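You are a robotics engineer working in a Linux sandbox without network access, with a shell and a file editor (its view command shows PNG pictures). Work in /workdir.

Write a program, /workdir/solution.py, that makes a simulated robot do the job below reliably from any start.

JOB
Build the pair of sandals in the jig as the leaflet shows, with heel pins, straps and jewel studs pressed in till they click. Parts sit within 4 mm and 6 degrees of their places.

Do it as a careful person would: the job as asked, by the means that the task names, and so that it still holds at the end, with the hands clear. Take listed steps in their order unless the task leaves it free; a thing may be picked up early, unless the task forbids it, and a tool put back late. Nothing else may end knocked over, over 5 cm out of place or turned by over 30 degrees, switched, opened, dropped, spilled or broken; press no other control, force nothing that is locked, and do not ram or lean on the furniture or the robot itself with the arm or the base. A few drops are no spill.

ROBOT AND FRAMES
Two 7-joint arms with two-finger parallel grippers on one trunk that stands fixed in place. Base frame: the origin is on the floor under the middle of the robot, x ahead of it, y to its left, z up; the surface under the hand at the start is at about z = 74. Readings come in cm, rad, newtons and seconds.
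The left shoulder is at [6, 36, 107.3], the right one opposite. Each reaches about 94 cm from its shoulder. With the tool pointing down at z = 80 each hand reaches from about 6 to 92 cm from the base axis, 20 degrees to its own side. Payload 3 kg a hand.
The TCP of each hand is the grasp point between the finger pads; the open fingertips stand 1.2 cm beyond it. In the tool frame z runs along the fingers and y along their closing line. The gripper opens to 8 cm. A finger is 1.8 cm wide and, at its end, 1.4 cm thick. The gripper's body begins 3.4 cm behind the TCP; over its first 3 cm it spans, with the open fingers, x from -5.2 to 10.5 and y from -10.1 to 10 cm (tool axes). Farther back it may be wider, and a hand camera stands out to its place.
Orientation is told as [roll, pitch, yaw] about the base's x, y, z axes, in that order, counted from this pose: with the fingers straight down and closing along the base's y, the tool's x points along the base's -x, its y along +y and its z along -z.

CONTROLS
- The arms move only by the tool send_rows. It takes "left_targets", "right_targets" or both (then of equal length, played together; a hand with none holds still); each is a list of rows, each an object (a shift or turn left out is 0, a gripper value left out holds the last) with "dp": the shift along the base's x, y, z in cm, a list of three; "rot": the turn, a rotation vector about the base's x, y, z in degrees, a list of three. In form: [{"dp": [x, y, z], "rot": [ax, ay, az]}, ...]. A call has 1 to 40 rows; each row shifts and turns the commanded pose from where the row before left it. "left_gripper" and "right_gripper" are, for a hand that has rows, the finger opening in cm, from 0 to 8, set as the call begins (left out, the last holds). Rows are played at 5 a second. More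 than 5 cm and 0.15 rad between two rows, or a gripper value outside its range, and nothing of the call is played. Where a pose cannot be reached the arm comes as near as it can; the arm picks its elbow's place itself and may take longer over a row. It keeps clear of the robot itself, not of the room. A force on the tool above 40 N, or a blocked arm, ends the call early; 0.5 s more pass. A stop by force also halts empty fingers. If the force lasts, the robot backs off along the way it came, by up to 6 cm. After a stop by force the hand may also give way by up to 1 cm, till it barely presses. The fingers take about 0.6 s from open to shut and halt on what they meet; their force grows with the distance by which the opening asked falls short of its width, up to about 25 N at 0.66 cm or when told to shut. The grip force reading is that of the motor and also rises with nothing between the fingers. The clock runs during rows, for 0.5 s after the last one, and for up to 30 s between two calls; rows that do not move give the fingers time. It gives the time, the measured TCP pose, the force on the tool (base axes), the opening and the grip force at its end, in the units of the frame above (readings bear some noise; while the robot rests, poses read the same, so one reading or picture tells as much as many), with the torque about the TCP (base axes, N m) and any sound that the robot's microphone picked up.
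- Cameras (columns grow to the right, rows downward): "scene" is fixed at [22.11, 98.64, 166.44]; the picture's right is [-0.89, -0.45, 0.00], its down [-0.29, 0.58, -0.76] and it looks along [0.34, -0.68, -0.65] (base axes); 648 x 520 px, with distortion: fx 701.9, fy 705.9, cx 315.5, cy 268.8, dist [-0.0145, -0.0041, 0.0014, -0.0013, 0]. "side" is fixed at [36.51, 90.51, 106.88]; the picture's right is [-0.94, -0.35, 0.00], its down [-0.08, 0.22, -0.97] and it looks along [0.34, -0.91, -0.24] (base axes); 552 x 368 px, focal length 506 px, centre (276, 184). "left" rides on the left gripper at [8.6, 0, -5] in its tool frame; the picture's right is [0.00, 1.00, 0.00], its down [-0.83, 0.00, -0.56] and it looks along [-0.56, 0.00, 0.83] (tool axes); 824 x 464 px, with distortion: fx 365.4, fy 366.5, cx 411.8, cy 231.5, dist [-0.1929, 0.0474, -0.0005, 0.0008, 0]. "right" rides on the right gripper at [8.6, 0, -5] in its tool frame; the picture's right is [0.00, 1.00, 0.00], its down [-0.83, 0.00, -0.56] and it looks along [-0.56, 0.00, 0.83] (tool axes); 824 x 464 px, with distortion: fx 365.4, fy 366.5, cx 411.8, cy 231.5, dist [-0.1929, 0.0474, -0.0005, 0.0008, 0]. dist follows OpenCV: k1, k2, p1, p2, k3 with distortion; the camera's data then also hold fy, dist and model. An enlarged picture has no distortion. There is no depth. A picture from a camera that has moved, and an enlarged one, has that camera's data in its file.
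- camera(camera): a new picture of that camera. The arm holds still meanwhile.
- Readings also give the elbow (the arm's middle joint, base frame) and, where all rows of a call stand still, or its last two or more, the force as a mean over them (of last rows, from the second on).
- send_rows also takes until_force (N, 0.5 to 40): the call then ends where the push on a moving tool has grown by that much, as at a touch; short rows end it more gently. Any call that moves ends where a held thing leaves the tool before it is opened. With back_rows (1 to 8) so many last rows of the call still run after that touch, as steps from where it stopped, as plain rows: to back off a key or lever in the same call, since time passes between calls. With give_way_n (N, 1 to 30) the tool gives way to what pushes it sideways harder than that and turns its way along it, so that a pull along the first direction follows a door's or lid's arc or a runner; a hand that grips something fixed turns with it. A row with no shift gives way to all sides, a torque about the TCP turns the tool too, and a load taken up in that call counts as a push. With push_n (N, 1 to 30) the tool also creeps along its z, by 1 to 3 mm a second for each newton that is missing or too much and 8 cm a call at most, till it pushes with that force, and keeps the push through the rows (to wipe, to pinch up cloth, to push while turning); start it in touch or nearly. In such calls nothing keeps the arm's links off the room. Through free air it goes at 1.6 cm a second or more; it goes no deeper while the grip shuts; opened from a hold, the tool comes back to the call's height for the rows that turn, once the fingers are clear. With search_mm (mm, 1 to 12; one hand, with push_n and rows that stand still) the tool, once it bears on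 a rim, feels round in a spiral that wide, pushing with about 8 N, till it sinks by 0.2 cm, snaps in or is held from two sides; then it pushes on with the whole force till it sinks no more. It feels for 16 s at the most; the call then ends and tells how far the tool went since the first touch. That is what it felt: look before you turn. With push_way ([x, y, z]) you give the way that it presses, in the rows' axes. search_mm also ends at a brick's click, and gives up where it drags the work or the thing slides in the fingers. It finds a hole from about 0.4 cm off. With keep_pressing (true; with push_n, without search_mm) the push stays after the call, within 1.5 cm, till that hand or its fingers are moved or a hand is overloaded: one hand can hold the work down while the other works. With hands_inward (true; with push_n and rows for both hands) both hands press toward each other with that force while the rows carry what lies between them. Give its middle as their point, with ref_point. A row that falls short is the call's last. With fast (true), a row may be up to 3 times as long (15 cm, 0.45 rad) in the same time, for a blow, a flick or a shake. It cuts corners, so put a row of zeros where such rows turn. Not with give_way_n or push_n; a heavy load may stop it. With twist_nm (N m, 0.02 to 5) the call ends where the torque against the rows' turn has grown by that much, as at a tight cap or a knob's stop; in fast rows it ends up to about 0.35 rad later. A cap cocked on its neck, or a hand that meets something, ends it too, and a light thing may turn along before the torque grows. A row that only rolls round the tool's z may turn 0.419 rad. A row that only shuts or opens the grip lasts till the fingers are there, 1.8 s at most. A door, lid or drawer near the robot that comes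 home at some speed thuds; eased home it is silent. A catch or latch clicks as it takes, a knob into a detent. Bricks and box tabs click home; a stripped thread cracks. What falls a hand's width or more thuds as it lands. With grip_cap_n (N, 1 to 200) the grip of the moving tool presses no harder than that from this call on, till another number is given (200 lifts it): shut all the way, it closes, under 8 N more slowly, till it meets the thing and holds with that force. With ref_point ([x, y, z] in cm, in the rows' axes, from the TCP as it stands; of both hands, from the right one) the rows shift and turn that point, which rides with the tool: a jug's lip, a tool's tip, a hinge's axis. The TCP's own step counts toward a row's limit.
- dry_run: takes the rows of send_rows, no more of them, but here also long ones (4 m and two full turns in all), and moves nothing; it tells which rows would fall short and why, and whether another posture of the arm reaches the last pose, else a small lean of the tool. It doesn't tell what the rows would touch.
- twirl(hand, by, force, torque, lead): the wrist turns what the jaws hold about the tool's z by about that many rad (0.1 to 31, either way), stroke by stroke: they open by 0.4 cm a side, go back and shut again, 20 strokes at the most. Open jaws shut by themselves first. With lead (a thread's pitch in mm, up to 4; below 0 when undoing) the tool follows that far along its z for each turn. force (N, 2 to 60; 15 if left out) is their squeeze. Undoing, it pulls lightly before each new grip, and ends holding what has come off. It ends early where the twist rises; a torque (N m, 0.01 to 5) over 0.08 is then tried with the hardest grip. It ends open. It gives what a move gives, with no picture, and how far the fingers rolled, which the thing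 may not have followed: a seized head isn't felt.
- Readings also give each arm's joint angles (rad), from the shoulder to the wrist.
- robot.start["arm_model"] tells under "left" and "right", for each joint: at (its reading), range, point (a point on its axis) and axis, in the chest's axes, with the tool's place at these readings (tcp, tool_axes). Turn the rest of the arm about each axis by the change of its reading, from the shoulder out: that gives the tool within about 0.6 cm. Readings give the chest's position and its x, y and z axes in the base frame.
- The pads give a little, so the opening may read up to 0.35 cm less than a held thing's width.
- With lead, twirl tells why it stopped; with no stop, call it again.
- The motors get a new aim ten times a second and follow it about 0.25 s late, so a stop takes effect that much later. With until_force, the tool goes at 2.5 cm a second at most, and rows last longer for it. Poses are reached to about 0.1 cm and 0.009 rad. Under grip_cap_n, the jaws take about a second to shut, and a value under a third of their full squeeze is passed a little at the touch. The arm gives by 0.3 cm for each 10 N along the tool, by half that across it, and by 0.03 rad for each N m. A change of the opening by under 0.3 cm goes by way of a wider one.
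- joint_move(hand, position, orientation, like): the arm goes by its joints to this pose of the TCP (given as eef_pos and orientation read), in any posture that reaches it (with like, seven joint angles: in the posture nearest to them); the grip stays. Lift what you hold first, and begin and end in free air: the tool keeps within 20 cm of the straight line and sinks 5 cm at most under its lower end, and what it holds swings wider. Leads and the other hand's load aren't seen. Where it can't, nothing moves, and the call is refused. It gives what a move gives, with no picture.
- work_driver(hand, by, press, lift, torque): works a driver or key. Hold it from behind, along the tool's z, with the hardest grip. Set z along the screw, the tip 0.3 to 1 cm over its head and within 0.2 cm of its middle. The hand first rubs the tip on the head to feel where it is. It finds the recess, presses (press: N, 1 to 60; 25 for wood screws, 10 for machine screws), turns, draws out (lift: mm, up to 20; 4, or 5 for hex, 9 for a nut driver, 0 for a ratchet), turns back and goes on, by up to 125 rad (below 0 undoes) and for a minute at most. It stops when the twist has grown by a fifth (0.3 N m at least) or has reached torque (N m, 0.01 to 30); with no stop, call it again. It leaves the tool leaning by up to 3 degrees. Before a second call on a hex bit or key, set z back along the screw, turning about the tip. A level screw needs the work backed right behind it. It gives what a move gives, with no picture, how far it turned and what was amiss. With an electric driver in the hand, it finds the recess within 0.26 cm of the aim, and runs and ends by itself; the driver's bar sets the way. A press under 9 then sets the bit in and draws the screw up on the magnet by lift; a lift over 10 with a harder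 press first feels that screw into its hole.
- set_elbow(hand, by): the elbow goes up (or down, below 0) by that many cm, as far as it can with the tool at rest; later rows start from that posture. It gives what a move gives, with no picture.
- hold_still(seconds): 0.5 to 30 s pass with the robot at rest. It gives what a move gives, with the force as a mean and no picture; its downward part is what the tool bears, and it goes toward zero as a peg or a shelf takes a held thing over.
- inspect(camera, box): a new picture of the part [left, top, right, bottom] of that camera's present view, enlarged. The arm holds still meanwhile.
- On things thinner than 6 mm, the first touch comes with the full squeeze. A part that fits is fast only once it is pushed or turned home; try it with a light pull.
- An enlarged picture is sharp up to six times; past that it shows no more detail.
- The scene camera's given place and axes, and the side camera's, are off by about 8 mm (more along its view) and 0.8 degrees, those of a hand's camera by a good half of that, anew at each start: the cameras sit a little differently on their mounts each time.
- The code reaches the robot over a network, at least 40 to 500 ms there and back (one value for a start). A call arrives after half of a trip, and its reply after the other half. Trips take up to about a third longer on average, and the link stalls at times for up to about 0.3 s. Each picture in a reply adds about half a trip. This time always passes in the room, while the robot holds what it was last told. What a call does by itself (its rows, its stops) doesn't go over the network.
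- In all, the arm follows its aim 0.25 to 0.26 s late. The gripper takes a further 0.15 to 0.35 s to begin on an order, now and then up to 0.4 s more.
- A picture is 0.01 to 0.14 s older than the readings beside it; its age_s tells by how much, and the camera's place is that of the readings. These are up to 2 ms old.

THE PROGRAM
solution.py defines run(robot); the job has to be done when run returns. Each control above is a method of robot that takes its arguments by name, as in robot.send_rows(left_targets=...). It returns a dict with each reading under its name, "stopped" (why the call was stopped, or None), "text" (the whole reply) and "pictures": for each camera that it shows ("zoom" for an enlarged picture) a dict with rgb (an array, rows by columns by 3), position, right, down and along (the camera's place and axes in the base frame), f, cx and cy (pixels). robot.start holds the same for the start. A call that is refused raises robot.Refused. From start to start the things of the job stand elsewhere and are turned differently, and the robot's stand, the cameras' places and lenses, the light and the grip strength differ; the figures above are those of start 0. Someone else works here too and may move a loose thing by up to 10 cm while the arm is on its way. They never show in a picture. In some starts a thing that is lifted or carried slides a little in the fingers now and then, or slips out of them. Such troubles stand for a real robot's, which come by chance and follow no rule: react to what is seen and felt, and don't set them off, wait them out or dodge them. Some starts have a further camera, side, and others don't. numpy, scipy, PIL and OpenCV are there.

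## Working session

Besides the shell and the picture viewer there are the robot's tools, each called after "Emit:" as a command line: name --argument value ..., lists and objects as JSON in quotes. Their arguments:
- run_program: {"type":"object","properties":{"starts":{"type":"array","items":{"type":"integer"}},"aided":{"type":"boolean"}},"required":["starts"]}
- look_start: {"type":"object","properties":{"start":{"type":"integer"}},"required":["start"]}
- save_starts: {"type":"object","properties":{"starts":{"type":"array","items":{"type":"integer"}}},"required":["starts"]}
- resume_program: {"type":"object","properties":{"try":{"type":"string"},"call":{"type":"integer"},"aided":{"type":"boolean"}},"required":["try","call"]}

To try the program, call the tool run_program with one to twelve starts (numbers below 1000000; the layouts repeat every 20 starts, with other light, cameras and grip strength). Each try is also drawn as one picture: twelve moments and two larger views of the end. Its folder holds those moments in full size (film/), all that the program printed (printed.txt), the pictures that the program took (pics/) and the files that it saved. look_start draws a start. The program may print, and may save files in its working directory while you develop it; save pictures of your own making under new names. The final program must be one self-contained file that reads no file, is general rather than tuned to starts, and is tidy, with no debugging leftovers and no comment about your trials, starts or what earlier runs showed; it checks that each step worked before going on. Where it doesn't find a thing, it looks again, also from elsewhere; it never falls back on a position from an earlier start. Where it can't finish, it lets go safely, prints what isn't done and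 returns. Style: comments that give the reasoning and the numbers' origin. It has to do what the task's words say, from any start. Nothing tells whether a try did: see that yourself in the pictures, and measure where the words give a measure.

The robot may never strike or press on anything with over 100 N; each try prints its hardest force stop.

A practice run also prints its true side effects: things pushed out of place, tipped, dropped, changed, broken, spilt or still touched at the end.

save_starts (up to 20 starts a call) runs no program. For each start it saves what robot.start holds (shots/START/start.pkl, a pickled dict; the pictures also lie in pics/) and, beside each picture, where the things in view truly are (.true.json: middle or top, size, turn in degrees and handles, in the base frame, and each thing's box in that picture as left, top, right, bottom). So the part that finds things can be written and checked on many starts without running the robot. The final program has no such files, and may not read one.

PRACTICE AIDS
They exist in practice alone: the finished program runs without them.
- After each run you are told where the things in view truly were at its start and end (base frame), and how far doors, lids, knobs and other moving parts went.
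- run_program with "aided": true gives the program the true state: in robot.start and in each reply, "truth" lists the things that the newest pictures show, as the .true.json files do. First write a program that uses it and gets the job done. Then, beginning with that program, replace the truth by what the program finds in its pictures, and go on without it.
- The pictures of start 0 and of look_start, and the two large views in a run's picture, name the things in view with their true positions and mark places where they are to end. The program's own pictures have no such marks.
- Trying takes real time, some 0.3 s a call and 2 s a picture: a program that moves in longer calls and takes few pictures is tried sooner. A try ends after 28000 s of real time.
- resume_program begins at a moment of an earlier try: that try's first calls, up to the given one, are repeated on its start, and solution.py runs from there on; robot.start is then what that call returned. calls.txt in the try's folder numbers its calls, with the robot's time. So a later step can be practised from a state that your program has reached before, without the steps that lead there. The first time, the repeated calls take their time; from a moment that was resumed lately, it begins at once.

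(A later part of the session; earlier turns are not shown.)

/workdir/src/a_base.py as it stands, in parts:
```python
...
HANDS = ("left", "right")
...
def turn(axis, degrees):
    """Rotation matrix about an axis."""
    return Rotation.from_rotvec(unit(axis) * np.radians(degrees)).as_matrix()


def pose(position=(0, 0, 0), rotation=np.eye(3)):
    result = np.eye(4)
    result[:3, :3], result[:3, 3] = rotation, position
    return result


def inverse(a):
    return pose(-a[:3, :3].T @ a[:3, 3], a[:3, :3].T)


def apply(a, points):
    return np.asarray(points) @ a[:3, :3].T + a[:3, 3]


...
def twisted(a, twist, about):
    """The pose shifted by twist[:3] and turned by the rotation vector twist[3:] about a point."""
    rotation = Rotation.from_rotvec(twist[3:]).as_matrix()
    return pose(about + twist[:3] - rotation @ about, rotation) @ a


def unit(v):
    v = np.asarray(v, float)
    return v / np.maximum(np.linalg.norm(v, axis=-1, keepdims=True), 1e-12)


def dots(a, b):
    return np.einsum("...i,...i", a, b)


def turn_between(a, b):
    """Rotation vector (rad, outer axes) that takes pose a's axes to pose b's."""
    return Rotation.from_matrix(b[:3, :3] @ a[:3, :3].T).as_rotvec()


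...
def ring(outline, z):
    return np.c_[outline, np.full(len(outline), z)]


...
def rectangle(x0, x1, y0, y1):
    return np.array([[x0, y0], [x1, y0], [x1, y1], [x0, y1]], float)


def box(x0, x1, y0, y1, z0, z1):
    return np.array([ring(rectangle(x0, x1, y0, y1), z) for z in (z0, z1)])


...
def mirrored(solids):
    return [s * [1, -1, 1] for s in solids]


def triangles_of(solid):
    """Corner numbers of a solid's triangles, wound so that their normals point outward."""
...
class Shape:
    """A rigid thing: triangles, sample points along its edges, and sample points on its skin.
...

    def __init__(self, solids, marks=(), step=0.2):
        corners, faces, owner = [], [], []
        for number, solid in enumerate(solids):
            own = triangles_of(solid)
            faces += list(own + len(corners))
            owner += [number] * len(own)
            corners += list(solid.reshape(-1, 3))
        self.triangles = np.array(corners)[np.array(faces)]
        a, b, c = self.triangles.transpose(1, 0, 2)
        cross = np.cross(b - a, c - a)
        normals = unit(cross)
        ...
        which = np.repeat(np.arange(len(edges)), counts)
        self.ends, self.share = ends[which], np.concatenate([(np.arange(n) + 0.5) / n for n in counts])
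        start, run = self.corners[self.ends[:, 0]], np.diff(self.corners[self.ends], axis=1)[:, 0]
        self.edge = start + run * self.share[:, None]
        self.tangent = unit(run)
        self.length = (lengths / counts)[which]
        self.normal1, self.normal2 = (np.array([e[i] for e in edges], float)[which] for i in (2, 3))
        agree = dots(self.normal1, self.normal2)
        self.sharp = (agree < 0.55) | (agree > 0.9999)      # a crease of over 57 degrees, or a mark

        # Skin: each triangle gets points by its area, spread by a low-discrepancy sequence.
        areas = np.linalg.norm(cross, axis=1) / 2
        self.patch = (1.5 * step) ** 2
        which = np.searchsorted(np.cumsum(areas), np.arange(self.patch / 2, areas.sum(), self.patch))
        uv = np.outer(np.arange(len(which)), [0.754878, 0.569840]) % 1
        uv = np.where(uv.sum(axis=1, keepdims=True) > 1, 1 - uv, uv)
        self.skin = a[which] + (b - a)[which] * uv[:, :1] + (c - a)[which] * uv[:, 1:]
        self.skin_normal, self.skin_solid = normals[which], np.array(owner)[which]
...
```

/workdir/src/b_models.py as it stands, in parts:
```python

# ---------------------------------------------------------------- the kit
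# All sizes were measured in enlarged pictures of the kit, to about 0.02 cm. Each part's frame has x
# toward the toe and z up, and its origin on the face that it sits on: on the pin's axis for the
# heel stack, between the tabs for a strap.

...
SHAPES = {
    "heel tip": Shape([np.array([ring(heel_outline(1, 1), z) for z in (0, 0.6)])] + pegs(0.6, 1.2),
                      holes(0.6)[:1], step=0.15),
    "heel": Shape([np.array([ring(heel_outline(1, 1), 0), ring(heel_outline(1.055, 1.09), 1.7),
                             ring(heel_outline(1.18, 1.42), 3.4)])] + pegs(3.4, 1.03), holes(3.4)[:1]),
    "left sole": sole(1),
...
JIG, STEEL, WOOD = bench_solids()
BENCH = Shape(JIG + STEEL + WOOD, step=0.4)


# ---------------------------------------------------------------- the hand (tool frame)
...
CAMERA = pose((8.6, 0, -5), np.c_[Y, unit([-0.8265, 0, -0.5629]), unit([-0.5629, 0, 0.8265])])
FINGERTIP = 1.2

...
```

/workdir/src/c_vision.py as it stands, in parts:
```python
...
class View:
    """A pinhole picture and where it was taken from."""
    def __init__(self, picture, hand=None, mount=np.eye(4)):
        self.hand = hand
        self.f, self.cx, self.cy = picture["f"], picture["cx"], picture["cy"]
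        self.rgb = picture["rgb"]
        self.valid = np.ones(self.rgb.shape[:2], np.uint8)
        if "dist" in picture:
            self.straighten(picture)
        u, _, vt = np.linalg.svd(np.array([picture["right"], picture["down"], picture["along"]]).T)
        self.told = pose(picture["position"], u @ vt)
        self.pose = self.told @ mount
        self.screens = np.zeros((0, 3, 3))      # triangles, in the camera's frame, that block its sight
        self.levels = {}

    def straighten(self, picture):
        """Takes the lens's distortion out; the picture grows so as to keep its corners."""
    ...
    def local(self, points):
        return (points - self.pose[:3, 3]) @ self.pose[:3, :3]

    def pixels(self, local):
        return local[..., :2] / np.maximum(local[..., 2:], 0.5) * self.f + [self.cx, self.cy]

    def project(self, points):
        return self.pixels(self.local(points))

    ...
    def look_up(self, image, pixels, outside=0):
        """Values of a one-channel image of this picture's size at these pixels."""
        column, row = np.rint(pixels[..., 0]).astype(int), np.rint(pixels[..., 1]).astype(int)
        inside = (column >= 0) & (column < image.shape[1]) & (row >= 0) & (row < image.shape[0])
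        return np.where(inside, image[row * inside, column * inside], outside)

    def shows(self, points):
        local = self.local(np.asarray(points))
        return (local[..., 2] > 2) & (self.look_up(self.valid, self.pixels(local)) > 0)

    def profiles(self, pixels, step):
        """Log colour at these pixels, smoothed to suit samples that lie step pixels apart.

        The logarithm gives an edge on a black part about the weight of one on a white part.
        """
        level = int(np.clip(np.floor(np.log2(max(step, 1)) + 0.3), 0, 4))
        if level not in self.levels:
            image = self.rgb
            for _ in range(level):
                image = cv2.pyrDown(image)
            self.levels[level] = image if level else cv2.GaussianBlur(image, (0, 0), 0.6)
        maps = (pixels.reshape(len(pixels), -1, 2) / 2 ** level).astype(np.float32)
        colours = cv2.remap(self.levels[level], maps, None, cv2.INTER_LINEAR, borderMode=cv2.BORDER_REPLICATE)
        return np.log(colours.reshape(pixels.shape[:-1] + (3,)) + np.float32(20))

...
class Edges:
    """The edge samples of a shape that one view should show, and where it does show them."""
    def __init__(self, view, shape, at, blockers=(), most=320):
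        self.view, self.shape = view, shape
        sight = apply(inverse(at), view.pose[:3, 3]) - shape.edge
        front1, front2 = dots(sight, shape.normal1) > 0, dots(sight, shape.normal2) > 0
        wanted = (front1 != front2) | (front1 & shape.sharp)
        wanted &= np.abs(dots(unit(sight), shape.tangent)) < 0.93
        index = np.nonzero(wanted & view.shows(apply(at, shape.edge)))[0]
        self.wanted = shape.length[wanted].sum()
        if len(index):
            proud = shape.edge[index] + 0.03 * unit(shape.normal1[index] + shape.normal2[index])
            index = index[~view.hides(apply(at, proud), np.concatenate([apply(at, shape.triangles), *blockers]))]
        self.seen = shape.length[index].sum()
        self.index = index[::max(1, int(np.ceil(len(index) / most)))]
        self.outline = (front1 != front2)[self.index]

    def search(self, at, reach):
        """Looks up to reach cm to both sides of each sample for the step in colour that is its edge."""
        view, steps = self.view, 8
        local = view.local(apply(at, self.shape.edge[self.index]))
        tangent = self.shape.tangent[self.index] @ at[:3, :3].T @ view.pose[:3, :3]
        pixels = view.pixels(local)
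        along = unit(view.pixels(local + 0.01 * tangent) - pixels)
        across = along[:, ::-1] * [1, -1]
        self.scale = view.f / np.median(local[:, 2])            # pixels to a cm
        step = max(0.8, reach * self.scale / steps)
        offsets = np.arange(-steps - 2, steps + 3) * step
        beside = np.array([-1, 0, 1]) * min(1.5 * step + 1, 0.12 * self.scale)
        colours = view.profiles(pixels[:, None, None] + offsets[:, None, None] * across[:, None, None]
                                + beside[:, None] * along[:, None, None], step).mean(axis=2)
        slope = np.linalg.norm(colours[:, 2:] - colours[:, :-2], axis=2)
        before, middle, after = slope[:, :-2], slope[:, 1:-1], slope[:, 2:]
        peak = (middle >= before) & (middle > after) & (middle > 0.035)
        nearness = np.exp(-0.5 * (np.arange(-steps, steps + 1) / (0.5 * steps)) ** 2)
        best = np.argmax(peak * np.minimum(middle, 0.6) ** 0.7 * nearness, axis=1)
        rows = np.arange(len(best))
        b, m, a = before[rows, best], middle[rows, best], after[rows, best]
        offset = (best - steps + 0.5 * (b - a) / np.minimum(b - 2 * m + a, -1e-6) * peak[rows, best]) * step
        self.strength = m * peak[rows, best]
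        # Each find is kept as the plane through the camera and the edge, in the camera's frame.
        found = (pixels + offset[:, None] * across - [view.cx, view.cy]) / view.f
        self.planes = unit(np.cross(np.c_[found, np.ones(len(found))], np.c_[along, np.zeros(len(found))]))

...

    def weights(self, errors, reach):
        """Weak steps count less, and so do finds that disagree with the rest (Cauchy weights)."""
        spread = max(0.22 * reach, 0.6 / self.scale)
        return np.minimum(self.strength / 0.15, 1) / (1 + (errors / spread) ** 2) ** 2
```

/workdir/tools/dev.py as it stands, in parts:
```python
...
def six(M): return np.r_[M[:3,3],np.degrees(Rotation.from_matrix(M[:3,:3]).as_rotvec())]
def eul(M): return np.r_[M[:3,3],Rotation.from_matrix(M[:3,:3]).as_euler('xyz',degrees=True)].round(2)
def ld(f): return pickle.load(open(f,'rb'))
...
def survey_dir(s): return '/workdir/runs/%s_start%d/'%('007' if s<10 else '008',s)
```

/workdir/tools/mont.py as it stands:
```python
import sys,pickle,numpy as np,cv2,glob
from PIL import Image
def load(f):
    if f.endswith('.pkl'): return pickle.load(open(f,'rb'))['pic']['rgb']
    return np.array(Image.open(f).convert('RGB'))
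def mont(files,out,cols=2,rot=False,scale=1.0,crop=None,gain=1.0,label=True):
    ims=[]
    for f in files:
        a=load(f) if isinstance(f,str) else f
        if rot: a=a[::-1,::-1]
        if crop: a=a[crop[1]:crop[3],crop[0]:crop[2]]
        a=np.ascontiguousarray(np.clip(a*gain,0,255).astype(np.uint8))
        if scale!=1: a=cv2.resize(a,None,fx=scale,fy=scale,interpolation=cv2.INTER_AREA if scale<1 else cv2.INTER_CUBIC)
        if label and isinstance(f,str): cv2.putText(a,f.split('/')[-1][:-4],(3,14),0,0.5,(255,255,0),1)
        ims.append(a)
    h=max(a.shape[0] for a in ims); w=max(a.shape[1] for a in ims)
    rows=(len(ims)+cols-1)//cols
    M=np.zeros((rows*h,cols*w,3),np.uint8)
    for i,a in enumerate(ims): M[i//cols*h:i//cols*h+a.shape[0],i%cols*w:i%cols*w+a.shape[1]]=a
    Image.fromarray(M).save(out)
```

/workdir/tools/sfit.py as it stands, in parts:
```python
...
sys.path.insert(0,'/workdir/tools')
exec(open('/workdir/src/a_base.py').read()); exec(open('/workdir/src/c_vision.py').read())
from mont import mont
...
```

View /workdir/view/a.png

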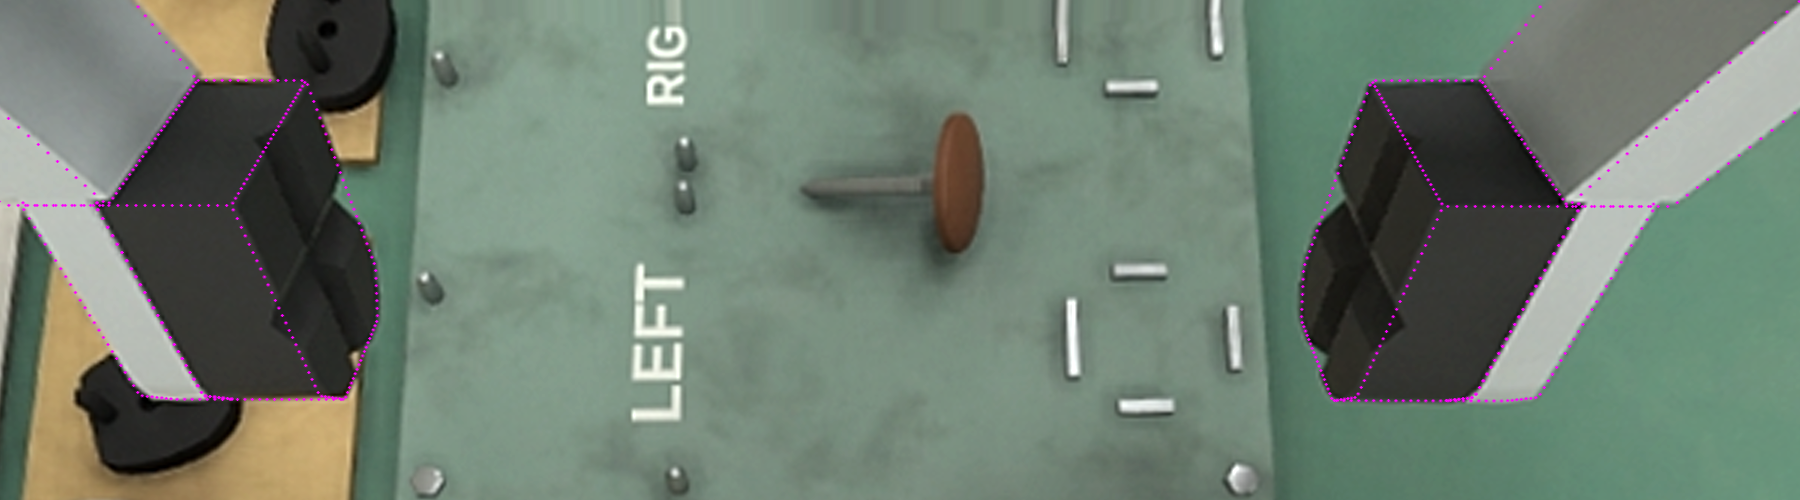

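```bash
cd /workdir && python3 - <<'EOF'
import re
s=open('src/b_models.py').read()
i=s.index('FINGERTIP = 1.2')
s=s[:i]+'''FINGERTIP = 1.25


def finger_solids(opening):
    """Each finger as its pad, the plate behind the pad, and the slanting shaft."""
    profile = ((0.88, -0.5), (0.88, 0.98), (0.55, FINGERTIP))
    pad, backing = (np.array([ring(rectangle(-w, w, a, b), z) for w, z in profile]) for a, b in ((0, 0.9), (0.9, 1.4)))
    shaft = np.array([ring(rectangle(-w, w, a, b), z) for w, a, b, z in (
        (1.1, 1.1, 2.6, -3.4), (1.1, 1.71, 2.55, -2.4), (0.88, 0.82, 1.51, -0.5))])
    one = [s + [0, opening / 2, 0] for s in (pad, backing, shaft)]
    return one + mirrored(one)


def finger_triangles(opening):
    return np.concatenate([s.reshape(-1, 3)[triangles_of(s)] for s in finger_solids(opening)])
'''
open('src/b_models.py','w').write(s)
s=open('src/a_base.py').read()
s=s.replace('''        self.sharp = (agree < 0.55) | (agree > 0.9999)      # a crease of over 57 degrees, or a mark
''','''        self.mark = agree > 0.9999
        self.sharp = (agree < 0.55) | self.mark             # a crease of over 57 degrees, or a mark
''')
open('src/a_base.py','w').write(s)
s=open('src/c_vision.py').read()
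s=s.replace('''            proud = shape.edge[index] + 0.03 * unit(shape.normal1[index] + shape.normal2[index])
''','''            lift = np.where(shape.mark[index], 0.25, 0.03)      # a hole's rim may lie down in a groove
            proud = shape.edge[index] + lift[:, None] * unit(shape.normal1[index] + shape.normal2[index])
''').replace('''        self.outline = (front1 != front2)[self.index]
''','''        self.outline = ((front1 != front2) | shape.mark)[self.index]
''')
i=s.index('    def weights(')
s=s[:i]+'''    def weights(self, errors, reach):
        """Weak steps count less, and so do finds that disagree with the rest (Cauchy weights).

        A crease inside the outline is trusted only in a narrow search: in a wide one it is drawn to
        the stronger outline beside it. Neighbouring samples err alike, so a view counts as 40 at most.
        """
        spread = max(0.22 * reach, 0.6 / self.scale)
        trust = np.minimum(self.strength / 0.15, 1) * np.where(self.outline, 1, 0.15 if reach > 0.12 else 0.6)
        return trust / (1 + (errors / spread) ** 2) ** 2 * min(1, 40 / len(errors)) / (spread + 0.01) ** 2

    def found(self, at):
        """The share of the outline that the picture shows within 0.04 cm, or 1.2 pixels."""
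        close = np.abs(self.errors(at)[2]) < max(0.04, 1.2 / self.scale)
        return np.average(close * np.minimum(self.strength / 0.1, 1), weights=np.where(self.outline, 1, 0.2))


def twist_between(a, b, about):
    """The twist about a point that takes pose a to pose b."""
    return np.r_[apply(b @ inverse(a), about) - about, turn_between(a, b)]


def slack(shift, degrees, axes=np.eye(3)):
    """Inverse covariance of a pose that is known to within so many cm and degrees, in these axes."""
    both = np.kron(np.eye(2), axes)
    return both @ np.diag(1 / np.r_[np.ones(3) * shift, np.radians(np.ones(3) * degrees)] ** 2) @ both.T


def fit(shape, at, views, reaches, known=slack(1.5, 20), blockers=(), about=None):
    """Moves a shape till its edges lie on those in the views, with ever narrower searches.

    Returns the pose, the share of its visible outline that was found, and the share that was visible.
    """
    start, finds = at, []
    about = apply(at, shape.centre) if about is None else about
    for number, reach in enumerate(reaches):
        if number % 2 == 0:
            finds = [Edges(view, shape, at, blockers) for view in views]
            finds = [e for e in finds if len(e.index) > 8]
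        for edges in finds:
            edges.search(at, reach)
        for _ in range(3):
            normal, pull = known.copy(), known @ twist_between(start, at, about)
            for edges in finds:
                points, planes, errors = edges.errors(at)
                slopes = np.c_[planes, np.cross(points - about, planes)]
                weighted = slopes * edges.weights(errors, reach)[:, None]
                normal += weighted.T @ slopes
                pull += weighted.T @ errors
            at = twisted(at, -np.linalg.solve(normal, pull), about)
    if not finds:
        return start, 0.0, 0.0
    seen = [e.seen for e in finds]
    return at, np.average([e.found(at) for e in finds], weights=seen), max(e.seen / e.wanted for e in finds)


# ---------------------------------------------------------------- the bench and the cameras' mounts

def find_bench(views, table):
    """Rough pose of the bench: the place and turn at which its plan best matches wood and green."""
    cell = 0.5
    x, y = np.meshgrid(np.arange(15, 115, cell), np.arange(-80, 80, cell), indexing="ij")
    ground = np.stack([x, y, np.full_like(x, table + 0.4)], axis=-1)
    votes = np.zeros(x.shape, np.float32)
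    for view in views:
        r, g, b = np.log(cv2.blur(view.rgb, (3, 3)) + np.float32(10)).transpose(2, 0, 1)
        wooden = ((r > g + 0.06) & (g > b + 0.22)).astype(np.float32) - (g > r + 0.1)
        votes += view.look_up(wooden, view.project(ground)) * view.shows(ground)
    size, centre = 200, np.array([14.0, 0])
    plan = np.zeros((size, size), np.float32)
    for solid, value in [(box(-8, 32, -40, 40, 0, 1), -1)] + [(s, 1) for s in WOOD]:
        corners = (solid[0, :, :2] - centre) / cell + size / 2
        cv2.fillPoly(plan, [np.rint(corners[:, ::-1]).astype(np.int32)], value)
    best = (-np.inf, None)
    for degrees in np.arange(-40, 41, 2.0):
        turned = cv2.warpAffine(plan, cv2.getRotationMatrix2D((size / 2, size / 2), degrees, 1), (size, size))
        match = cv2.filter2D(np.clip(votes, -1, 1), -1, turned, borderType=cv2.BORDER_CONSTANT)
        spot = np.unravel_index(match.argmax(), match.shape)
        if match[spot] > best[0]:
            rotation = turn(Z, degrees)
            best = (match[spot], pose([x[spot], y[spot], table] - rotation[:, :2] @ centre, rotation))
    return best[1], best[0] / np.abs(plan).sum()


def calibrate(views, bench, mount, reaches, blockers=()):
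    """The bench's pose in one arm's readings, and how that arm's camera really sits on its mount.

    The bench gives the camera's aim; the open fingers, which are close by, give its place on the hand.
    """
    fingers = Shape(finger_solids(8), step=0.1)
    start, about = bench, apply(bench, BENCH.centre)
    known = np.zeros((12, 12))
    known[:6, :6], known[6:, 6:] = slack((2, 2, 0.5), (0.3, 0.3, 3)), slack(0.6, 0.6)
    for reach in reaches:
        finds = []
        for view in views:
            tool = view.told @ inverse(CAMERA)
            view.pose = view.told @ mount
            view.screens = np.zeros((0, 3, 3))
            finds.append((Edges(view, fingers, tool), tool, min(reach, 0.6)))
            view.screens = view.local(apply(tool, fingers.triangles))
            finds.append((Edges(view, BENCH, bench, [apply(bench, b) for b in blockers], 500), None, reach))
        finds = [f for f in finds if len(f[0].index) > 8]
        for edges, tool, width in finds:
            edges.search(bench if tool is None else tool, width)
        for _ in range(4):
            off = np.r_[twist_between(start, bench, about), mount[:3, 3], turn_between(np.eye(4), mount)]
            normal, pull = known.copy(), known @ off
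            for edges, tool, width in finds:
                points, planes, errors = edges.errors(bench if tool is None else tool)
                slopes = np.c_[np.c_[planes, np.cross(points - about, planes)] * (tool is None),
                               -edges.planes, -np.cross(edges.view.local(points), edges.planes)]
                weighted = slopes * edges.weights(errors, width)[:, None] * (4 if tool is None else 0.3)
                normal += weighted.T @ slopes
                pull += weighted.T @ errors
            step = -np.linalg.solve(normal, pull)
            bench, mount = twisted(bench, step[:6], about), mount @ twisted(np.eye(4), step[6:], np.zeros(3))
            for view in views:
                view.pose = view.told @ mount
    return bench, mount, np.mean([edges.found(bench) for edges, tool, _ in finds if tool is None])
'''
open('src/c_vision.py','w').write(s)
EOF
cat > tools/t_cal.py <<'EOF'
from dev import *
out={}
for s in map(int,sys.argv[1:]):
    st=ld('/workdir/shots/%d/start.pkl'%s); t=time.time()
    b0,q=find_bench([View(st['pictures'][k]) for k in ('left','right','scene')],74); t1=time.time()-t
    line='%2d %s %.2f %.1fs'%(s,eul(b0)[[0,1,5]],q,t1)
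    for h in HANDS:
        V=[View(ld(survey_dir(s)+'%s%d.pkl'%(h[0].upper(),i))['pic']) for i in range(6)]; t=time.time()
        b,m,q=calibrate(V,b0,np.eye(4),[1.2,.8,.5,.3,.2,.12])
        out[s,h]=(b,m)
        line+=' | %s %s %.2f'%(eul(b),six(m).round(2),q)
    print(line,'%.1f'%(time.time()-t),flush=True)
pickle.dump(out,open('/workdir/view/cal.pkl','wb'))
EOF
cd tools && python3 t_cal.py $(seq 0 19) | sed 's/  */ /g'
```

```text
 0 [52.5 2. 0. ] 0.80 1.0s | [52.36 1.75 73.96 0.02 0.04 0.06] [-0.13 0.26 0.01 0.02 0.1 -0.52] 0.67 | [52.59 2.15 73.9 0.02 0.01 0.05] [-0.17 0.2 0.28 0.31 0.42 -0.2 ] 0.66 1.3
 1 [52.5 -3. 0. ] 0.78 0.8s | [52.83 -2.85 74.02 0. -0.09 0.02] [-0.11 -0.05 0.28 0.52 0.11 -0.26] 0.77 | [52.62 -3.1 73.89 0.03 -0.01 0.04] [ 0.1 -0.17 -0.27 0.05 -0.18 0.24] 0.72 1.3
 2 [52. 6.5 0. ] 0.86 0.9s | [52.88 6.63 74.14 0.02 -0.04 0.02] [-0.05 -0.01 0.36 -0.36 -0.07 -0.24] 0.71 | [52.35 6.54 73.84 0.1 -0.02 0.14] [ 0.19 0.21 0.73 0.1 -0.38 0.06] 0.49 1.3
 3 [53. 12. 0.] 0.71 0.8s | [52.63 11.99 73.92 0.02 -0.03 0.06] [ 0.17 0.14 0.04 0.06 0.23 -0.25] 0.72 | [53.43 12.13 73.84 0.03 -0.07 -0.04] [-0.06 0.28 0.47 -0.28 0.11 0.04] 0.29 1.1
 4 [53. -2.5 0. ] 0.82 0.8s | [52.61 -3.04 73.94 0. -0.07 0. ] [-0.25 -0.14 -0.06 0.32 0.06 -0.07] 0.70 | [52.49 -2.9 73.87 0.06 -0.04 0.06] [ 0.17 -0.12 0.38 -0.17 -0. -0.07] 0.69 1.1
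 5 [53. 6.5 0. ] 0.83 0.8s | [52.62 6.54 73.84 0.12 -0.35 0.08] [ 0.21 -0.08 0.38 0.08 -0.19 0.3 ] 0.38 | [52.41 7.25 73.75 0.12 -0.2 0.06] [-0.1 0.33 -0.08 1.27 0.64 0.14] 0.41 1.0
 6 [52.5 7. 0. ] 0.74 0.6s | [52.7 7.13 74.18 0.12 -0.78 0.02] [ 0.12 -0.24 0.61 -0.85 -0.27 0.11] 0.50 | [52.7 7.03 73.9 0.05 -0.01 -0.01] [-0.03 0.1 0.68 0.08 0.08 0.26] 0.70 1.2
 7 [53.5 2. 0. ] 0.75 0.9s | [53.63 2.03 73.94 -0.2 0.12 0.05] [-0.06 0.26 0.35 0.25 -0.14 -0.44] 0.27 | [52.7 1.74 74.37 0.37 0.15 0.01] [ 0.23 0.01 -0.4 0.06 -0.37 -0.06] 0.41 0.9
 8 [53.5 12.5 0. ] 0.75 0.5s | [52.63 12.05 74.1 0.07 0.03 -0.09] [ 0.26 0.05 -0.28 0.78 -0.54 -0.2 ] 0.44 | [52.58 12.08 73.83 -0.04 -0.01 0.03] [ 0.19 -0.21 -0.11 0.17 -0.56 -0.27] 0.73 1.1
 9 [52.5 7. 0. ] 0.83 0.7s | [52.55 6.94 73.86 0.09 -0.07 0.01] [ 0.16 -0.06 0.87 -0.04 0.21 0.24] 0.72 | [52.74 7.01 73.88 -0.01 -0.03 0.02] [-0.06 -0.17 -0.08 0.04 0. -0.41] 0.70 1.3
10 [53. -3. 0.] 0.80 0.8s | [52.61 -3.23 74.23 0.07 -0.04 0.09] [ 0.04 0.11 0.37 0.26 -0.31 0.08] 0.40 | [52.61 -2.9 73.87 -0.06 -0.06 0.01] [-0.11 -0.34 -0.52 0.01 -0.11 -0.24] 0.72 1.2
11 [52.5 7. 0. ] 0.76 0.7s | [52.89 7.15 74.09 0.02 -0.06 0.01] [-0.01 -0.04 0.23 0.14 0.13 0.66] 0.76 | [52.52 7.11 73.89 0.03 -0.02 0.05] [ 0.03 -0.25 -0.31 -0.35 0.08 0.14] 0.70 1.0
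12 [53.5 6.5 0. ] 0.80 0.5s | [52.61 7.05 73.94 0.08 -0.06 0.03] [ 0.14 -0.22 -0.19 0.29 -0.07 0.14] 0.65 | [52.74 6.65 74.17 0.04 -0.04 0. ] [ 0.16 -0.11 0.03 0.06 0.26 0.03] 0.73 1.3
13 [52. 1. 0.] 0.81 0.8s | [52.53 1.9 74.06 0. 0. 0.02] [ 0.46 0.34 0.57 0.25 0.3 -0.45] 0.71 | [52.54 2.12 73.88 0.01 -0.01 0.01] [ 0.33 0.16 -0.05 -0.22 0.27 -0.29] 0.70 1.5
14 [52.5 -3. 0. ] 0.84 1.1s | [52.53 -2.97 73.94 0.03 -0. 0.02] [ 0.11 0.04 0.03 -0.32 0.01 0.3 ] 0.73 | [52.67 -3.07 73.87 -0.01 -0.05 0.04] [ 0.17 -0.15 0.03 -0.13 -0.15 0.08] 0.71 1.7
15 [52.5 -2.5 0. ] 0.83 0.9s | [52.64 -3.02 73.95 0.05 -0.05 0.07] [-0.01 0.35 -0.16 0.25 0.02 0.15] 0.66 | [52.13 -3.43 74.08 0.07 0.2 0.04] [-0.03 0.02 0.03 -0.01 -0.52 -0.18] 0.39 1.6
16 [53. 11.5 0. ] 0.82 0.9s | [52.51 11.95 73.93 0.05 -0.01 -0.01] [ 0.26 -0.27 -0.06 0.06 0.17 -0.07] 0.74 | [52.71 11.6 73.77 0.21 0.03 -0. ] [-0.11 0.16 -0.28 0.61 -0.15 -0.09] 0.42 1.5
17 [51.5 7. 0. ] 0.79 1.0s | [52.13 6.68 73.91 -0.05 0.13 -0.01] [ 0.01 0.28 0.09 -0.07 0.12 -0.21] 0.76 | [51.89 7.17 74.06 -0.17 -0.09 -0.06] [-0.35 0.24 -0.28 0.44 0.28 -0. ] 0.30 1.5
18 [53. 6.5 0. ] 0.82 1.0s | [52.66 6.93 74.01 -0.04 -0.03 0.05] [ 0.01 -0.05 0.19 -0.38 0.17 0.33] 0.70 | [53.21 7. 74.18 0.12 -0.03 -0.03] [ 0.24 0.14 -0.1 -0.35 0.08 0.08] 0.30 1.6
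19 [52.5 7. 0. ] 0.74 1.0s | [52.59 7.01 74. -0.01 -0.01 0.04] [-0.24 0.34 0.6 0.6 0.19 -0.28] 0.69 | [52.32 6.75 74.25 0.5 0.31 0.01] [-0.1 0.28 -0.31 0.31 0.05 0.06] 0.49 1.5
```

```bash
cd /workdir/tools && cat > /tmp/c.py <<'EOF'
import sys; sys.path.insert(0,'/workdir/tools')
from dev import *
for s in range(0,20):
    line='%2d'%s
    for n in ('L3','R2'):
        im=ld(survey_dir(s)+n+'.pkl')['pic']['rgb']; L=np.log(cv2.blur(im,(3,3))+np.float32(8)).reshape(-1,3)
        F=np.c_[L[:,0]-L[:,1],L[:,1]-L[:,2],L.mean(1)]
        w=(F[:,0]>.06)&(F[:,1]>.25); g=F[:,0]<-.2
        W,G=np.median(F[w],0),np.median(F[g],0)
        line+=' | wood %5.2f %5.2f %4.2f green-wood %5.2f %5.2f %5.2f'%(*W,*(G-W))
    print(line)
mont([survey_dir(s)+'R3.pkl' for s in range(12)],'/workdir/view/a.png',3,rot=True,scale=.66)
EOF
python3 /tmp/c.py
```

```text
 0 | wood  0.19  0.37 4.72 green-wood -0.45 -0.22 -0.12 | wood  0.21  0.37 5.05 green-wood -0.46 -0.21 -0.13
 1 | wood  0.21  0.46 4.70 green-wood -0.45 -0.21 -0.18 | wood  0.22  0.45 4.85 green-wood -0.46 -0.21 -0.17
 2 | wood  0.22  0.44 4.81 green-wood -0.46 -0.21 -0.16 | wood  0.22  0.40 4.99 green-wood -0.46 -0.21 -0.18
 3 | wood  0.23  0.42 4.71 green-wood -0.46 -0.21 -0.16 | wood  0.23  0.40 4.68 green-wood -0.47 -0.21 -0.21
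 4 | wood  0.18  0.38 4.76 green-wood -0.47 -0.22 -0.15 | wood  0.20  0.38 4.63 green-wood -0.47 -0.22 -0.19
 5 | wood  0.23  0.39 4.85 green-wood -0.46 -0.21 -0.16 | wood  0.20  0.39 4.75 green-wood -0.46 -0.21 -0.18
 6 | wood  0.19  0.36 4.92 green-wood -0.45 -0.21 -0.17 | wood  0.19  0.38 4.94 green-wood -0.45 -0.21 -0.23
 7 | wood  0.20  0.36 4.77 green-wood -0.45 -0.22 -0.19 | wood  0.16  0.35 4.86 green-wood -0.46 -0.21 -0.18
 8 | wood  0.25  0.43 4.98 green-wood -0.47 -0.20 -0.19 | wood  0.22  0.41 4.90 green-wood -0.47 -0.21 -0.18
 9 | wood  0.20  0.36 4.92 green-wood -0.45 -0.21 -0.18 | wood  0.21  0.34 5.02 green-wood -0.45 -0.21 -0.15
10 | wood  0.17  0.38 4.63 green-wood -0.45 -0.22 -0.11 | wood  0.17  0.35 4.79 green-wood -0.46 -0.22 -0.10
11 | wood  0.23  0.38 4.77 green-wood -0.46 -0.22 -0.16 | wood  0.23  0.38 4.95 green-wood -0.47 -0.22 -0.15
12 | wood  0.20  0.42 4.77 green-wood -0.45 -0.22 -0.19 | wood  0.22  0.42 4.67 green-wood -0.47 -0.22 -0.23
13 | wood  0.17  0.37 4.98 green-wood -0.44 -0.21 -0.19 | wood  0.24  0.40 4.94 green-wood -0.47 -0.21 -0.20
14 | wood  0.22  0.41 4.74 green-wood -0.46 -0.21 -0.16 | wood  0.20  0.39 4.74 green-wood -0.47 -0.22 -0.13
15 | wood  0.16  0.36 4.81 green-wood -0.45 -0.22 -0.17 | wood  0.16  0.36 4.85 green-wood -0.45 -0.21 -0.21
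16 | wood  0.21  0.40 4.94 green-wood -0.46 -0.21 -0.17 | wood  0.19  0.37 4.93 green-wood -0.47 -0.22 -0.17
17 | wood  0.21  0.39 4.87 green-wood -0.46 -0.20 -0.12 | wood  0.19  0.40 4.93 green-wood -0.47 -0.21 -0.14
18 | wood  0.20  0.36 4.87 green-wood -0.46 -0.20 -0.15 | wood  0.18  0.35 5.05 green-wood -0.45 -0.21 -0.21
19 | wood  0.23  0.38 4.56 green-wood -0.48 -0.21 -0.19 | wood  0.22  0.37 4.82 green-wood -0.47 -0.22 -0.19
```

View /workdir/view/a.png

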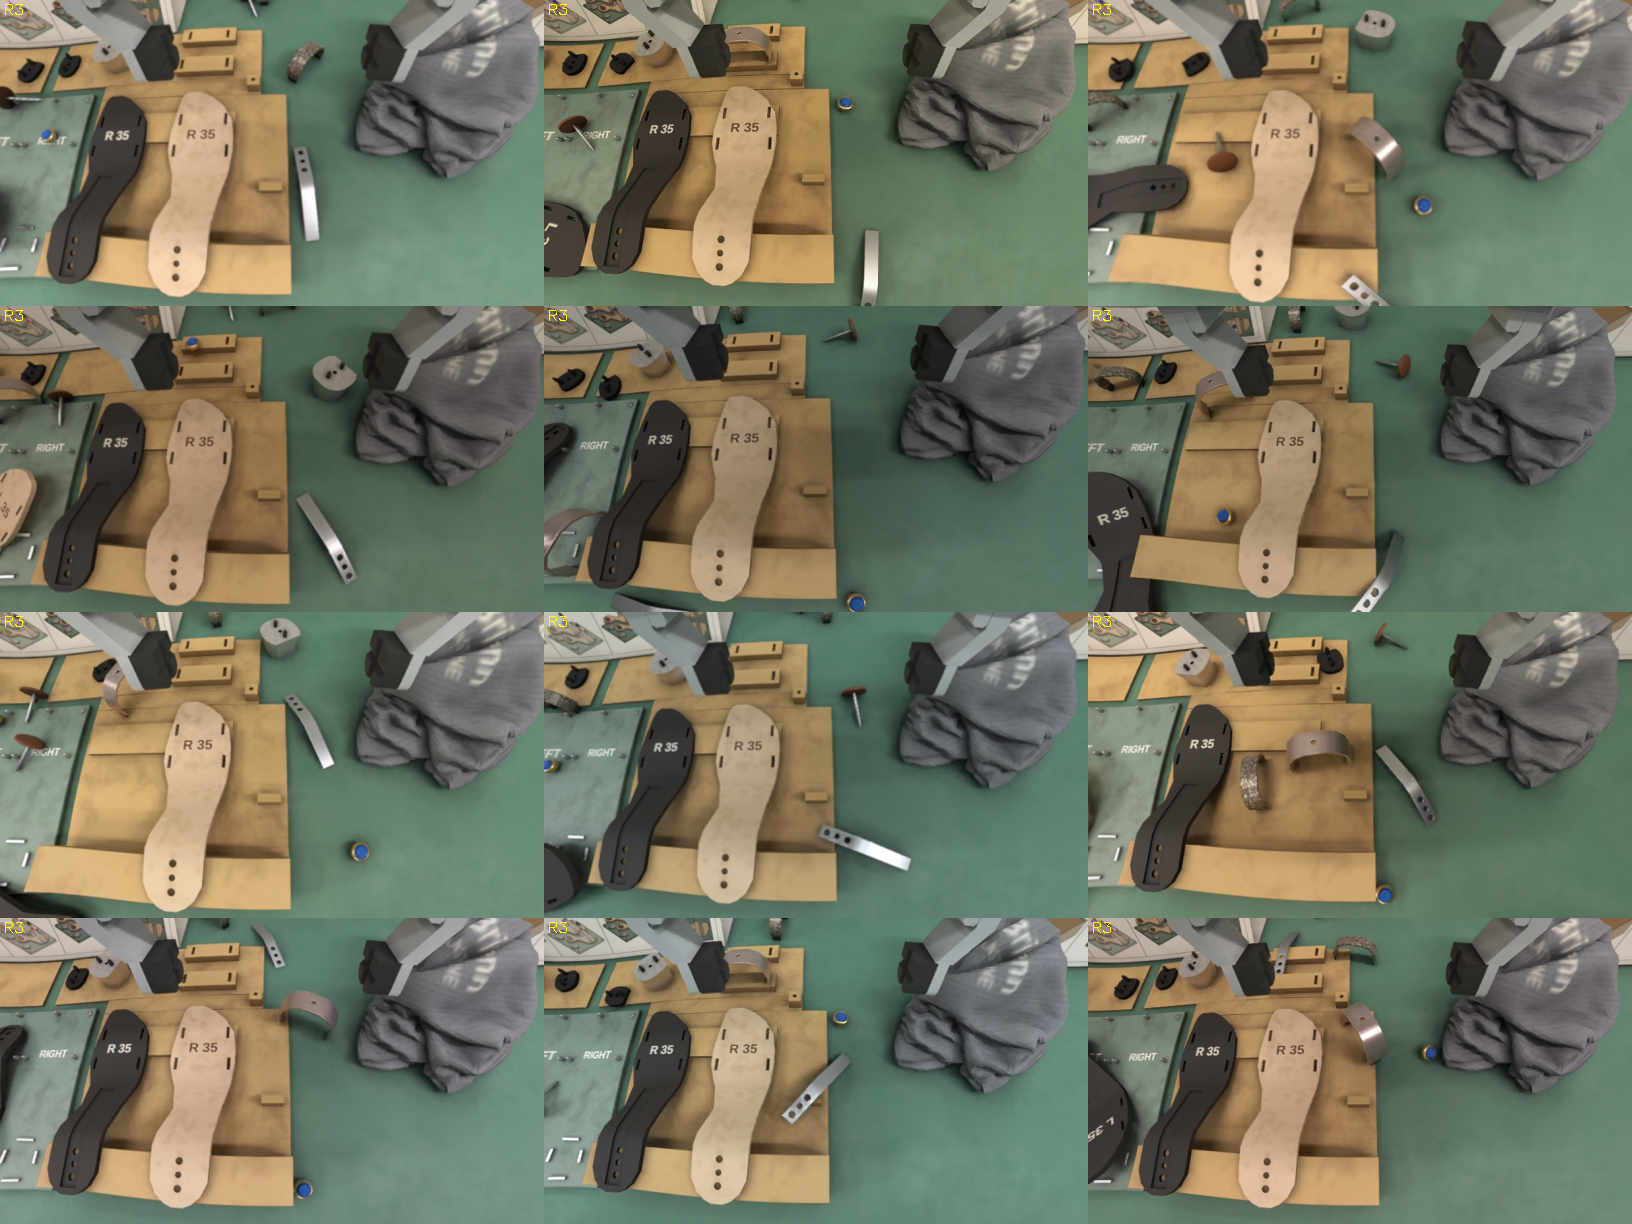

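```bash
cd /workdir && python3 - <<'EOF'
s=open('src/b_models.py').read()
s=s.replace('''

# ---------------------------------------------------------------- the kit
''','''

# ---------------------------------------------------------------- colours
# Mean and spread of log(red / green), log(green / blue) and log brightness, sampled from pictures
# of the kit after scaling each picture so that the wood has the mean given here.

COLOURS = {
    "green": ((-0.25, 0.18, 4.65), (0.05, 0.04, 0.3)),
    "wood": ((0.2, 0.41, 4.8), (0.04, 0.07, 0.3)),
    "black": ((0.02, 0.02, 3.9), (0.06, 0.06, 0.25)),
    "beige": ((0.16, 0.17, 5.1), (0.03, 0.04, 0.2)),
    "grey": ((0.02, 0.03, 4.8), (0.06, 0.06, 0.35)),
    "brown": ((0.45, 0.25, 4.2), (0.08, 0.07, 0.3)),
    "blue": ((-0.6, -0.6, 4.4), (0.25, 0.2, 0.35)),
    "gold": ((0.1, 0.75, 4.4), (0.12, 0.2, 0.5)),
}
PAINT = {"heel tip": ["black"], "heel": ["grey"], "sole": ["black"], "shank": ["grey"], "footbed": ["beige"],
         "pin": ["brown", "grey"], "strap": ["grey"], "stud": ["blue", "gold"]}


# ---------------------------------------------------------------- the kit
''')
s=s.replace('''

# ---------------------------------------------------------------- the bench
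''','''for _name, _shape in SHAPES.items():
    _shape.paint = tuple(PAINT.get(_name) or PAINT[_name.split()[1]])


# ---------------------------------------------------------------- the bench
''').replace('''BENCH = Shape(JIG + STEEL + WOOD, step=0.4)
''','''BENCH = Shape(JIG + STEEL + WOOD, step=0.4)
BENCH.paint = ("wood",)
''')
open('src/b_models.py','w').write(s)
s=open('src/a_base.py').read()
s=s.replace('''    def __init__(self, solids, marks=(), step=0.2):
''','''    def __init__(self, solids, marks=(), step=0.2):
        self.paint = ()
''')
open('src/a_base.py','w').write(s)
s=open('src/c_vision.py').read()
s=s.replace('''        self.levels = {}

''','''        self.levels, self.coats = {}, {}

''',1)
s=s.replace('''    def profiles(self''','''    def tints(self):
        """Each pixel's two colour ratios and brightness, with the camera's cast and exposure taken out."""
        r, g, b = np.log(cv2.GaussianBlur(self.rgb, (0, 0), 0.8) + np.float32(8)).transpose(2, 0, 1)
        tints = np.stack([r - g, g - b, (r + g + b) / 3], axis=-1)
        some = tints[::4, ::4][self.valid[::4, ::4] > 0]
        gains = np.zeros((1, 3))
        for name in ("wood", "green"):
            off = some - COLOURS[name][0]
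            gains = np.vstack([gains, off[(np.abs(off[:, :2]) < 0.12).all(axis=1)]])
        return tints - np.median(gains, axis=0).astype(np.float32)

    def coat(self, paint):
        """For each pixel the chance, 0 to 255, that it has one of these colours."""
        if not self.coats:
            tints = self.tints()
            odds = {name: np.exp(-0.5 * dots(off, off)) / np.float32(np.prod(spread))
                    for name, (mean, spread) in COLOURS.items()
                    for off in [(tints - np.float32(mean)) / np.float32(spread)]}
            total = sum(odds.values()) + np.float32(2)      # a floor for colours of no class
            self.coats.update({(name,): np.uint8(255 * value / total) for name, value in odds.items()})
        if paint not in self.coats:
            self.coats[paint] = sum(self.coats[name, ] for name in paint)
        return self.coats[paint]

    def profiles(self''')
s=s.replace('''        self.outline = ((front1 != front2) | shape.mark)[self.index]
''','''        self.contour = (front1 != front2)[self.index]
        self.outline = self.contour | shape.mark[self.index]
        # Across a contour, the way out of the shape lies between its two faces' normals.
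        self.outward = (shape.normal1 + shape.normal2)[self.index]
''')
s=s.replace('''        across = along[:, ::-1] * [1, -1]
''','''        across = along[:, ::-1] * [1, -1]
        outward = view.pixels(local + 0.01 * self.outward @ at[:3, :3].T @ view.pose[:3, :3]) - pixels
        across *= np.where(dots(across, outward) < 0, -1, 1)[:, None]
''')
s=s.replace('''        best = np.argmax(peak * np.minimum(middle, 0.6) ** 0.7 * nearness, axis=1)
        rows = np.arange(len(best))
''','''        fitting = np.ones(middle.shape)
        if self.shape.paint and reach > 0.12:
            # In a wide search, favour a step that has the shape's own colour on its inner side only.
            gap = max(step, 2.0)
            inner, outer = (view.look_up(view.coat(self.shape.paint), pixels[:, None] + (
                offsets[2:-2, None] + way * gap) * across[:, None]) / 255 for way in (-1, 1))
            fitting = np.where(self.contour[:, None], 0.25 + 0.75 * np.maximum(inner - outer, 0), 0.5)
        best = np.argmax(peak * np.minimum(middle, 0.6) ** 0.7 * nearness * fitting, axis=1)
        rows = np.arange(len(best))
        self.fitting = fitting[rows, best]
''')
s=s.replace("/ (0.5 * steps)) ** 2)","/ (0.6 * steps)) ** 2)")
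s=s.replace('''    def weights(self, errors, reach):''','''    def weights(self, errors, reach, ease=1):''')
s=s.replace('''        return trust / (1 + (errors / spread) ** 2) ** 2 * min(1, 40 / len(errors)) / (spread + 0.01) ** 2''','''        trust = trust * self.fitting * min(1, 40 / len(errors))
        return trust / (1 + (errors / spread / ease) ** 2) ** 2 / (spread + 0.01) ** 2''')
s=s.replace('''        for _ in range(3):
            normal, pull = known.copy(), known @ twist_between''','''        for ease in (4, 2, 1.3, 1):
            normal, pull = known.copy(), known @ twist_between''').replace("edges.weights(errors, reach)[:, None]","edges.weights(errors, reach, ease)[:, None]")
s=s.replace('''        for _ in range(4):
            off = np.r_''','''        for ease in (4, 2, 1.3, 1):
            off = np.r_''').replace("edges.weights(errors, width)[:, None]","edges.weights(errors, width, ease)[:, None]")
open('src/c_vision.py','w').write(s)
EOF
cd tools && sed -i 's/\[1.2,.8,.5,.3,.2,.12\]/[1.6,1.2,.8,.5,.3,.2,.12]/' t_cal.py && python3 t_cal.py $(seq 0 19) | sed 's/  */ /g'
```

```text
 0 [52.5 2. 0. ] 0.80 0.9s | [52.63 1.94 73.96 0.03 -0.04 0.05] [ 0.05 0.49 0.1 -0.05 0.11 -0.51] 0.66 | [52.59 2.15 73.9 0. 0.03 0.04] [-0.17 0.2 0.28 0.31 0.41 -0.2 ] 0.65 3.4
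 1 [52.5 -3. 0. ] 0.78 1.0s | [52.56 -3.01 73.92 0. -0.05 0.03] [-0.26 -0.3 0.26 0.59 0.11 -0.27] 0.74 | [52.62 -3.1 73.88 0.01 -0.02 0.04] [ 0.1 -0.17 -0.27 0.05 -0.18 0.23] 0.69 3.8
 2 [52. 6.5 0. ] 0.86 0.9s | [52.63 7. 73.95 -0.01 -0.03 0.01] [ 0.33 -0.3 0.43 -0.3 -0.1 -0.25] 0.70 | [52.41 7.09 73.88 -0. -0. 0.07] [ 0.21 0.19 0.74 -0.07 -0.51 0.05] 0.65 3.7
 3 [53. 12. 0.] 0.71 0.9s | [52.63 11.99 73.92 0.02 -0.03 0.06] [ 0.17 0.14 0.04 0.07 0.22 -0.25] 0.69 | [52.51 12.11 73.87 0.03 -0.03 0.04] [-0.06 0.29 0.45 -0.21 0.11 0.08] 0.66 4.3
 4 [53. -2.5 0. ] 0.82 1.0s | [52.61 -3.04 73.95 -0.01 -0.07 -0.01] [-0.25 -0.14 -0.06 0.31 0.06 -0.07] 0.66 | [52.49 -2.9 73.87 0.03 -0.03 0.04] [ 0.17 -0.12 0.38 -0.18 -0.02 -0.07] 0.65 3.8
 5 [53. 6.5 0. ] 0.83 1.0s | [52.56 6.94 73.96 -0.01 0. 0.01] [0.36 0.08 0.77 0.13 0.28 0.32] 0.71 | [52.69 7.02 73.89 -0.02 -0.01 0.01] [-0.21 0.28 -0.7 -0.09 0.29 -0.03] 0.68 3.5
 6 [52.5 7. 0. ] 0.74 1.1s | [52.56 6.91 74.14 0.02 0.04 -0. ] [-0.03 -0.17 1.07 0.12 -0.4 0.05] 0.69 | [52.71 7.03 73.89 0.04 -0.02 -0.01] [-0.03 0.1 0.68 0.07 0.07 0.27] 0.68 4.5
 7 [53.5 2. 0. ] 0.75 1.1s | [52.54 2.03 73.92 0.06 -0.02 0.01] [-0.06 0.19 0.38 -0.21 -0.2 -0.48] 0.69 | [52.68 1.91 73.86 -0.02 -0.08 0.01] [ 0.16 0.03 -0.44 0.06 0.12 0.15] 0.65 3.9
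 8 [53.5 12.5 0. ] 0.75 1.0s | [52.56 11.94 73.91 0.03 -0.05 0.06] [-0.09 -0.27 -0.71 -0.03 0.19 0.04] 0.65 | [52.59 12.08 73.83 -0.05 -0. 0.03] [ 0.19 -0.21 -0.11 0.16 -0.57 -0.27] 0.70 4.1
 9 [52.5 7. 0. ] 0.83 1.0s | [52.55 6.96 73.93 -0. -0.02 0.02] [ 0.15 -0.07 0.87 -0.06 0.27 0.24] 0.72 | [52.73 7.02 73.89 0.01 -0.02 0.03] [-0.07 -0.17 -0.08 0.05 0.02 -0.41] 0.66 4.2
10 [53. -3. 0.] 0.80 1.1s | [52.62 -3.06 73.95 -0.02 -0.05 0. ] [-0.08 0.06 0.8 0.2 0.19 -0.15] 0.74 | [52.61 -2.9 73.86 -0.06 -0.06 0.01] [-0.11 -0.33 -0.52 0.03 -0.1 -0.24] 0.69 3.8
11 [52.5 7. 0. ] 0.76 0.8s | [52.6 6.99 73.93 0.01 -0.03 0.02] [-0.17 -0.34 0.26 0.2 0.12 0.65] 0.72 | [52.52 7.11 73.89 0.04 -0.01 0.06] [ 0.03 -0.25 -0.31 -0.35 0.09 0.14] 0.67 3.6
12 [53.5 6.5 0. ] 0.80 0.9s | [52.62 7.02 73.96 0.05 -0.05 0.02] [ 0.15 -0.23 -0.18 0.21 -0.15 0.13] 0.66 | [52.77 6.68 74.16 0.03 -0.05 0. ] [ 0.19 -0.09 0.05 0.05 0.25 0.03] 0.70 3.8
13 [52. 1. 0.] 0.81 0.9s | [52.63 1.96 73.97 -0.01 -0.06 0.02] [ 0.52 0.37 0.69 0.2 0.29 -0.45] 0.68 | [52.55 2.13 73.88 0.02 -0.01 0.01] [ 0.33 0.16 -0.05 -0.22 0.27 -0.29] 0.67 4.2
14 [52.5 -3. 0. ] 0.84 1.3s | [52.52 -2.98 73.94 0.02 -0.01 0.01] [ 0.11 0.04 0.03 -0.32 -0.01 0.3 ] 0.69 | [52.67 -3.07 73.87 -0.01 -0.05 0.05] [ 0.17 -0.16 0.03 -0.13 -0.15 0.08] 0.66 4.0
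15 [52.5 -2.5 0. ] 0.83 1.1s | [52.63 -3.02 73.95 0.03 -0.04 0.06] [-0. 0.35 -0.16 0.27 -0. 0.15] 0.64 | [52.47 -2.93 73.85 -0.01 -0.01 0.03] [0.11 0.48 0.01 0.12 0.22 0.17] 0.65 4.3
16 [53. 11.5 0. ] 0.82 1.1s | [52.52 11.95 73.94 0.05 0. -0.01] [ 0.26 -0.27 -0.06 0.05 0.17 -0.08] 0.70 | [52.68 11.84 73.86 -0.1 0.05 0. ] [ 0.06 -0.06 -1.08 -0.46 0.01 0.04] 0.64 3.6
17 [51.5 7. 0. ] 0.79 1.1s | [52.54 6.92 73.93 -0.06 0.03 -0.01] [ 0.25 0.59 0.21 -0.23 0.13 -0.21] 0.74 | [52.56 7.07 73.89 0.02 -0.07 -0.02] [-0.29 0.18 -0.28 0.05 -0.05 -0.09] 0.69 4.4
18 [53. 6.5 0. ] 0.82 1.0s | [52.68 6.94 73.98 -0.04 -0.06 0.05] [ 0.02 -0.05 0.22 -0.38 0.16 0.33] 0.67 | [52.59 7.21 73.94 0.17 -0.09 0.01] [ 0.44 0.26 0.22 -0.37 0.12 0.17] 0.70 4.5
19 [52.5 7. 0. ] 0.74 0.9s | [52.6 7.02 73.99 -0.01 -0.02 0.04] [-0.24 0.34 0.6 0.6 0.19 -0.28] 0.66 | [52.51 6.93 73.88 0.01 -0.06 0.04] [-0.18 0.2 -0.31 -0.26 0.59 0.26] 0.68 5.2
```

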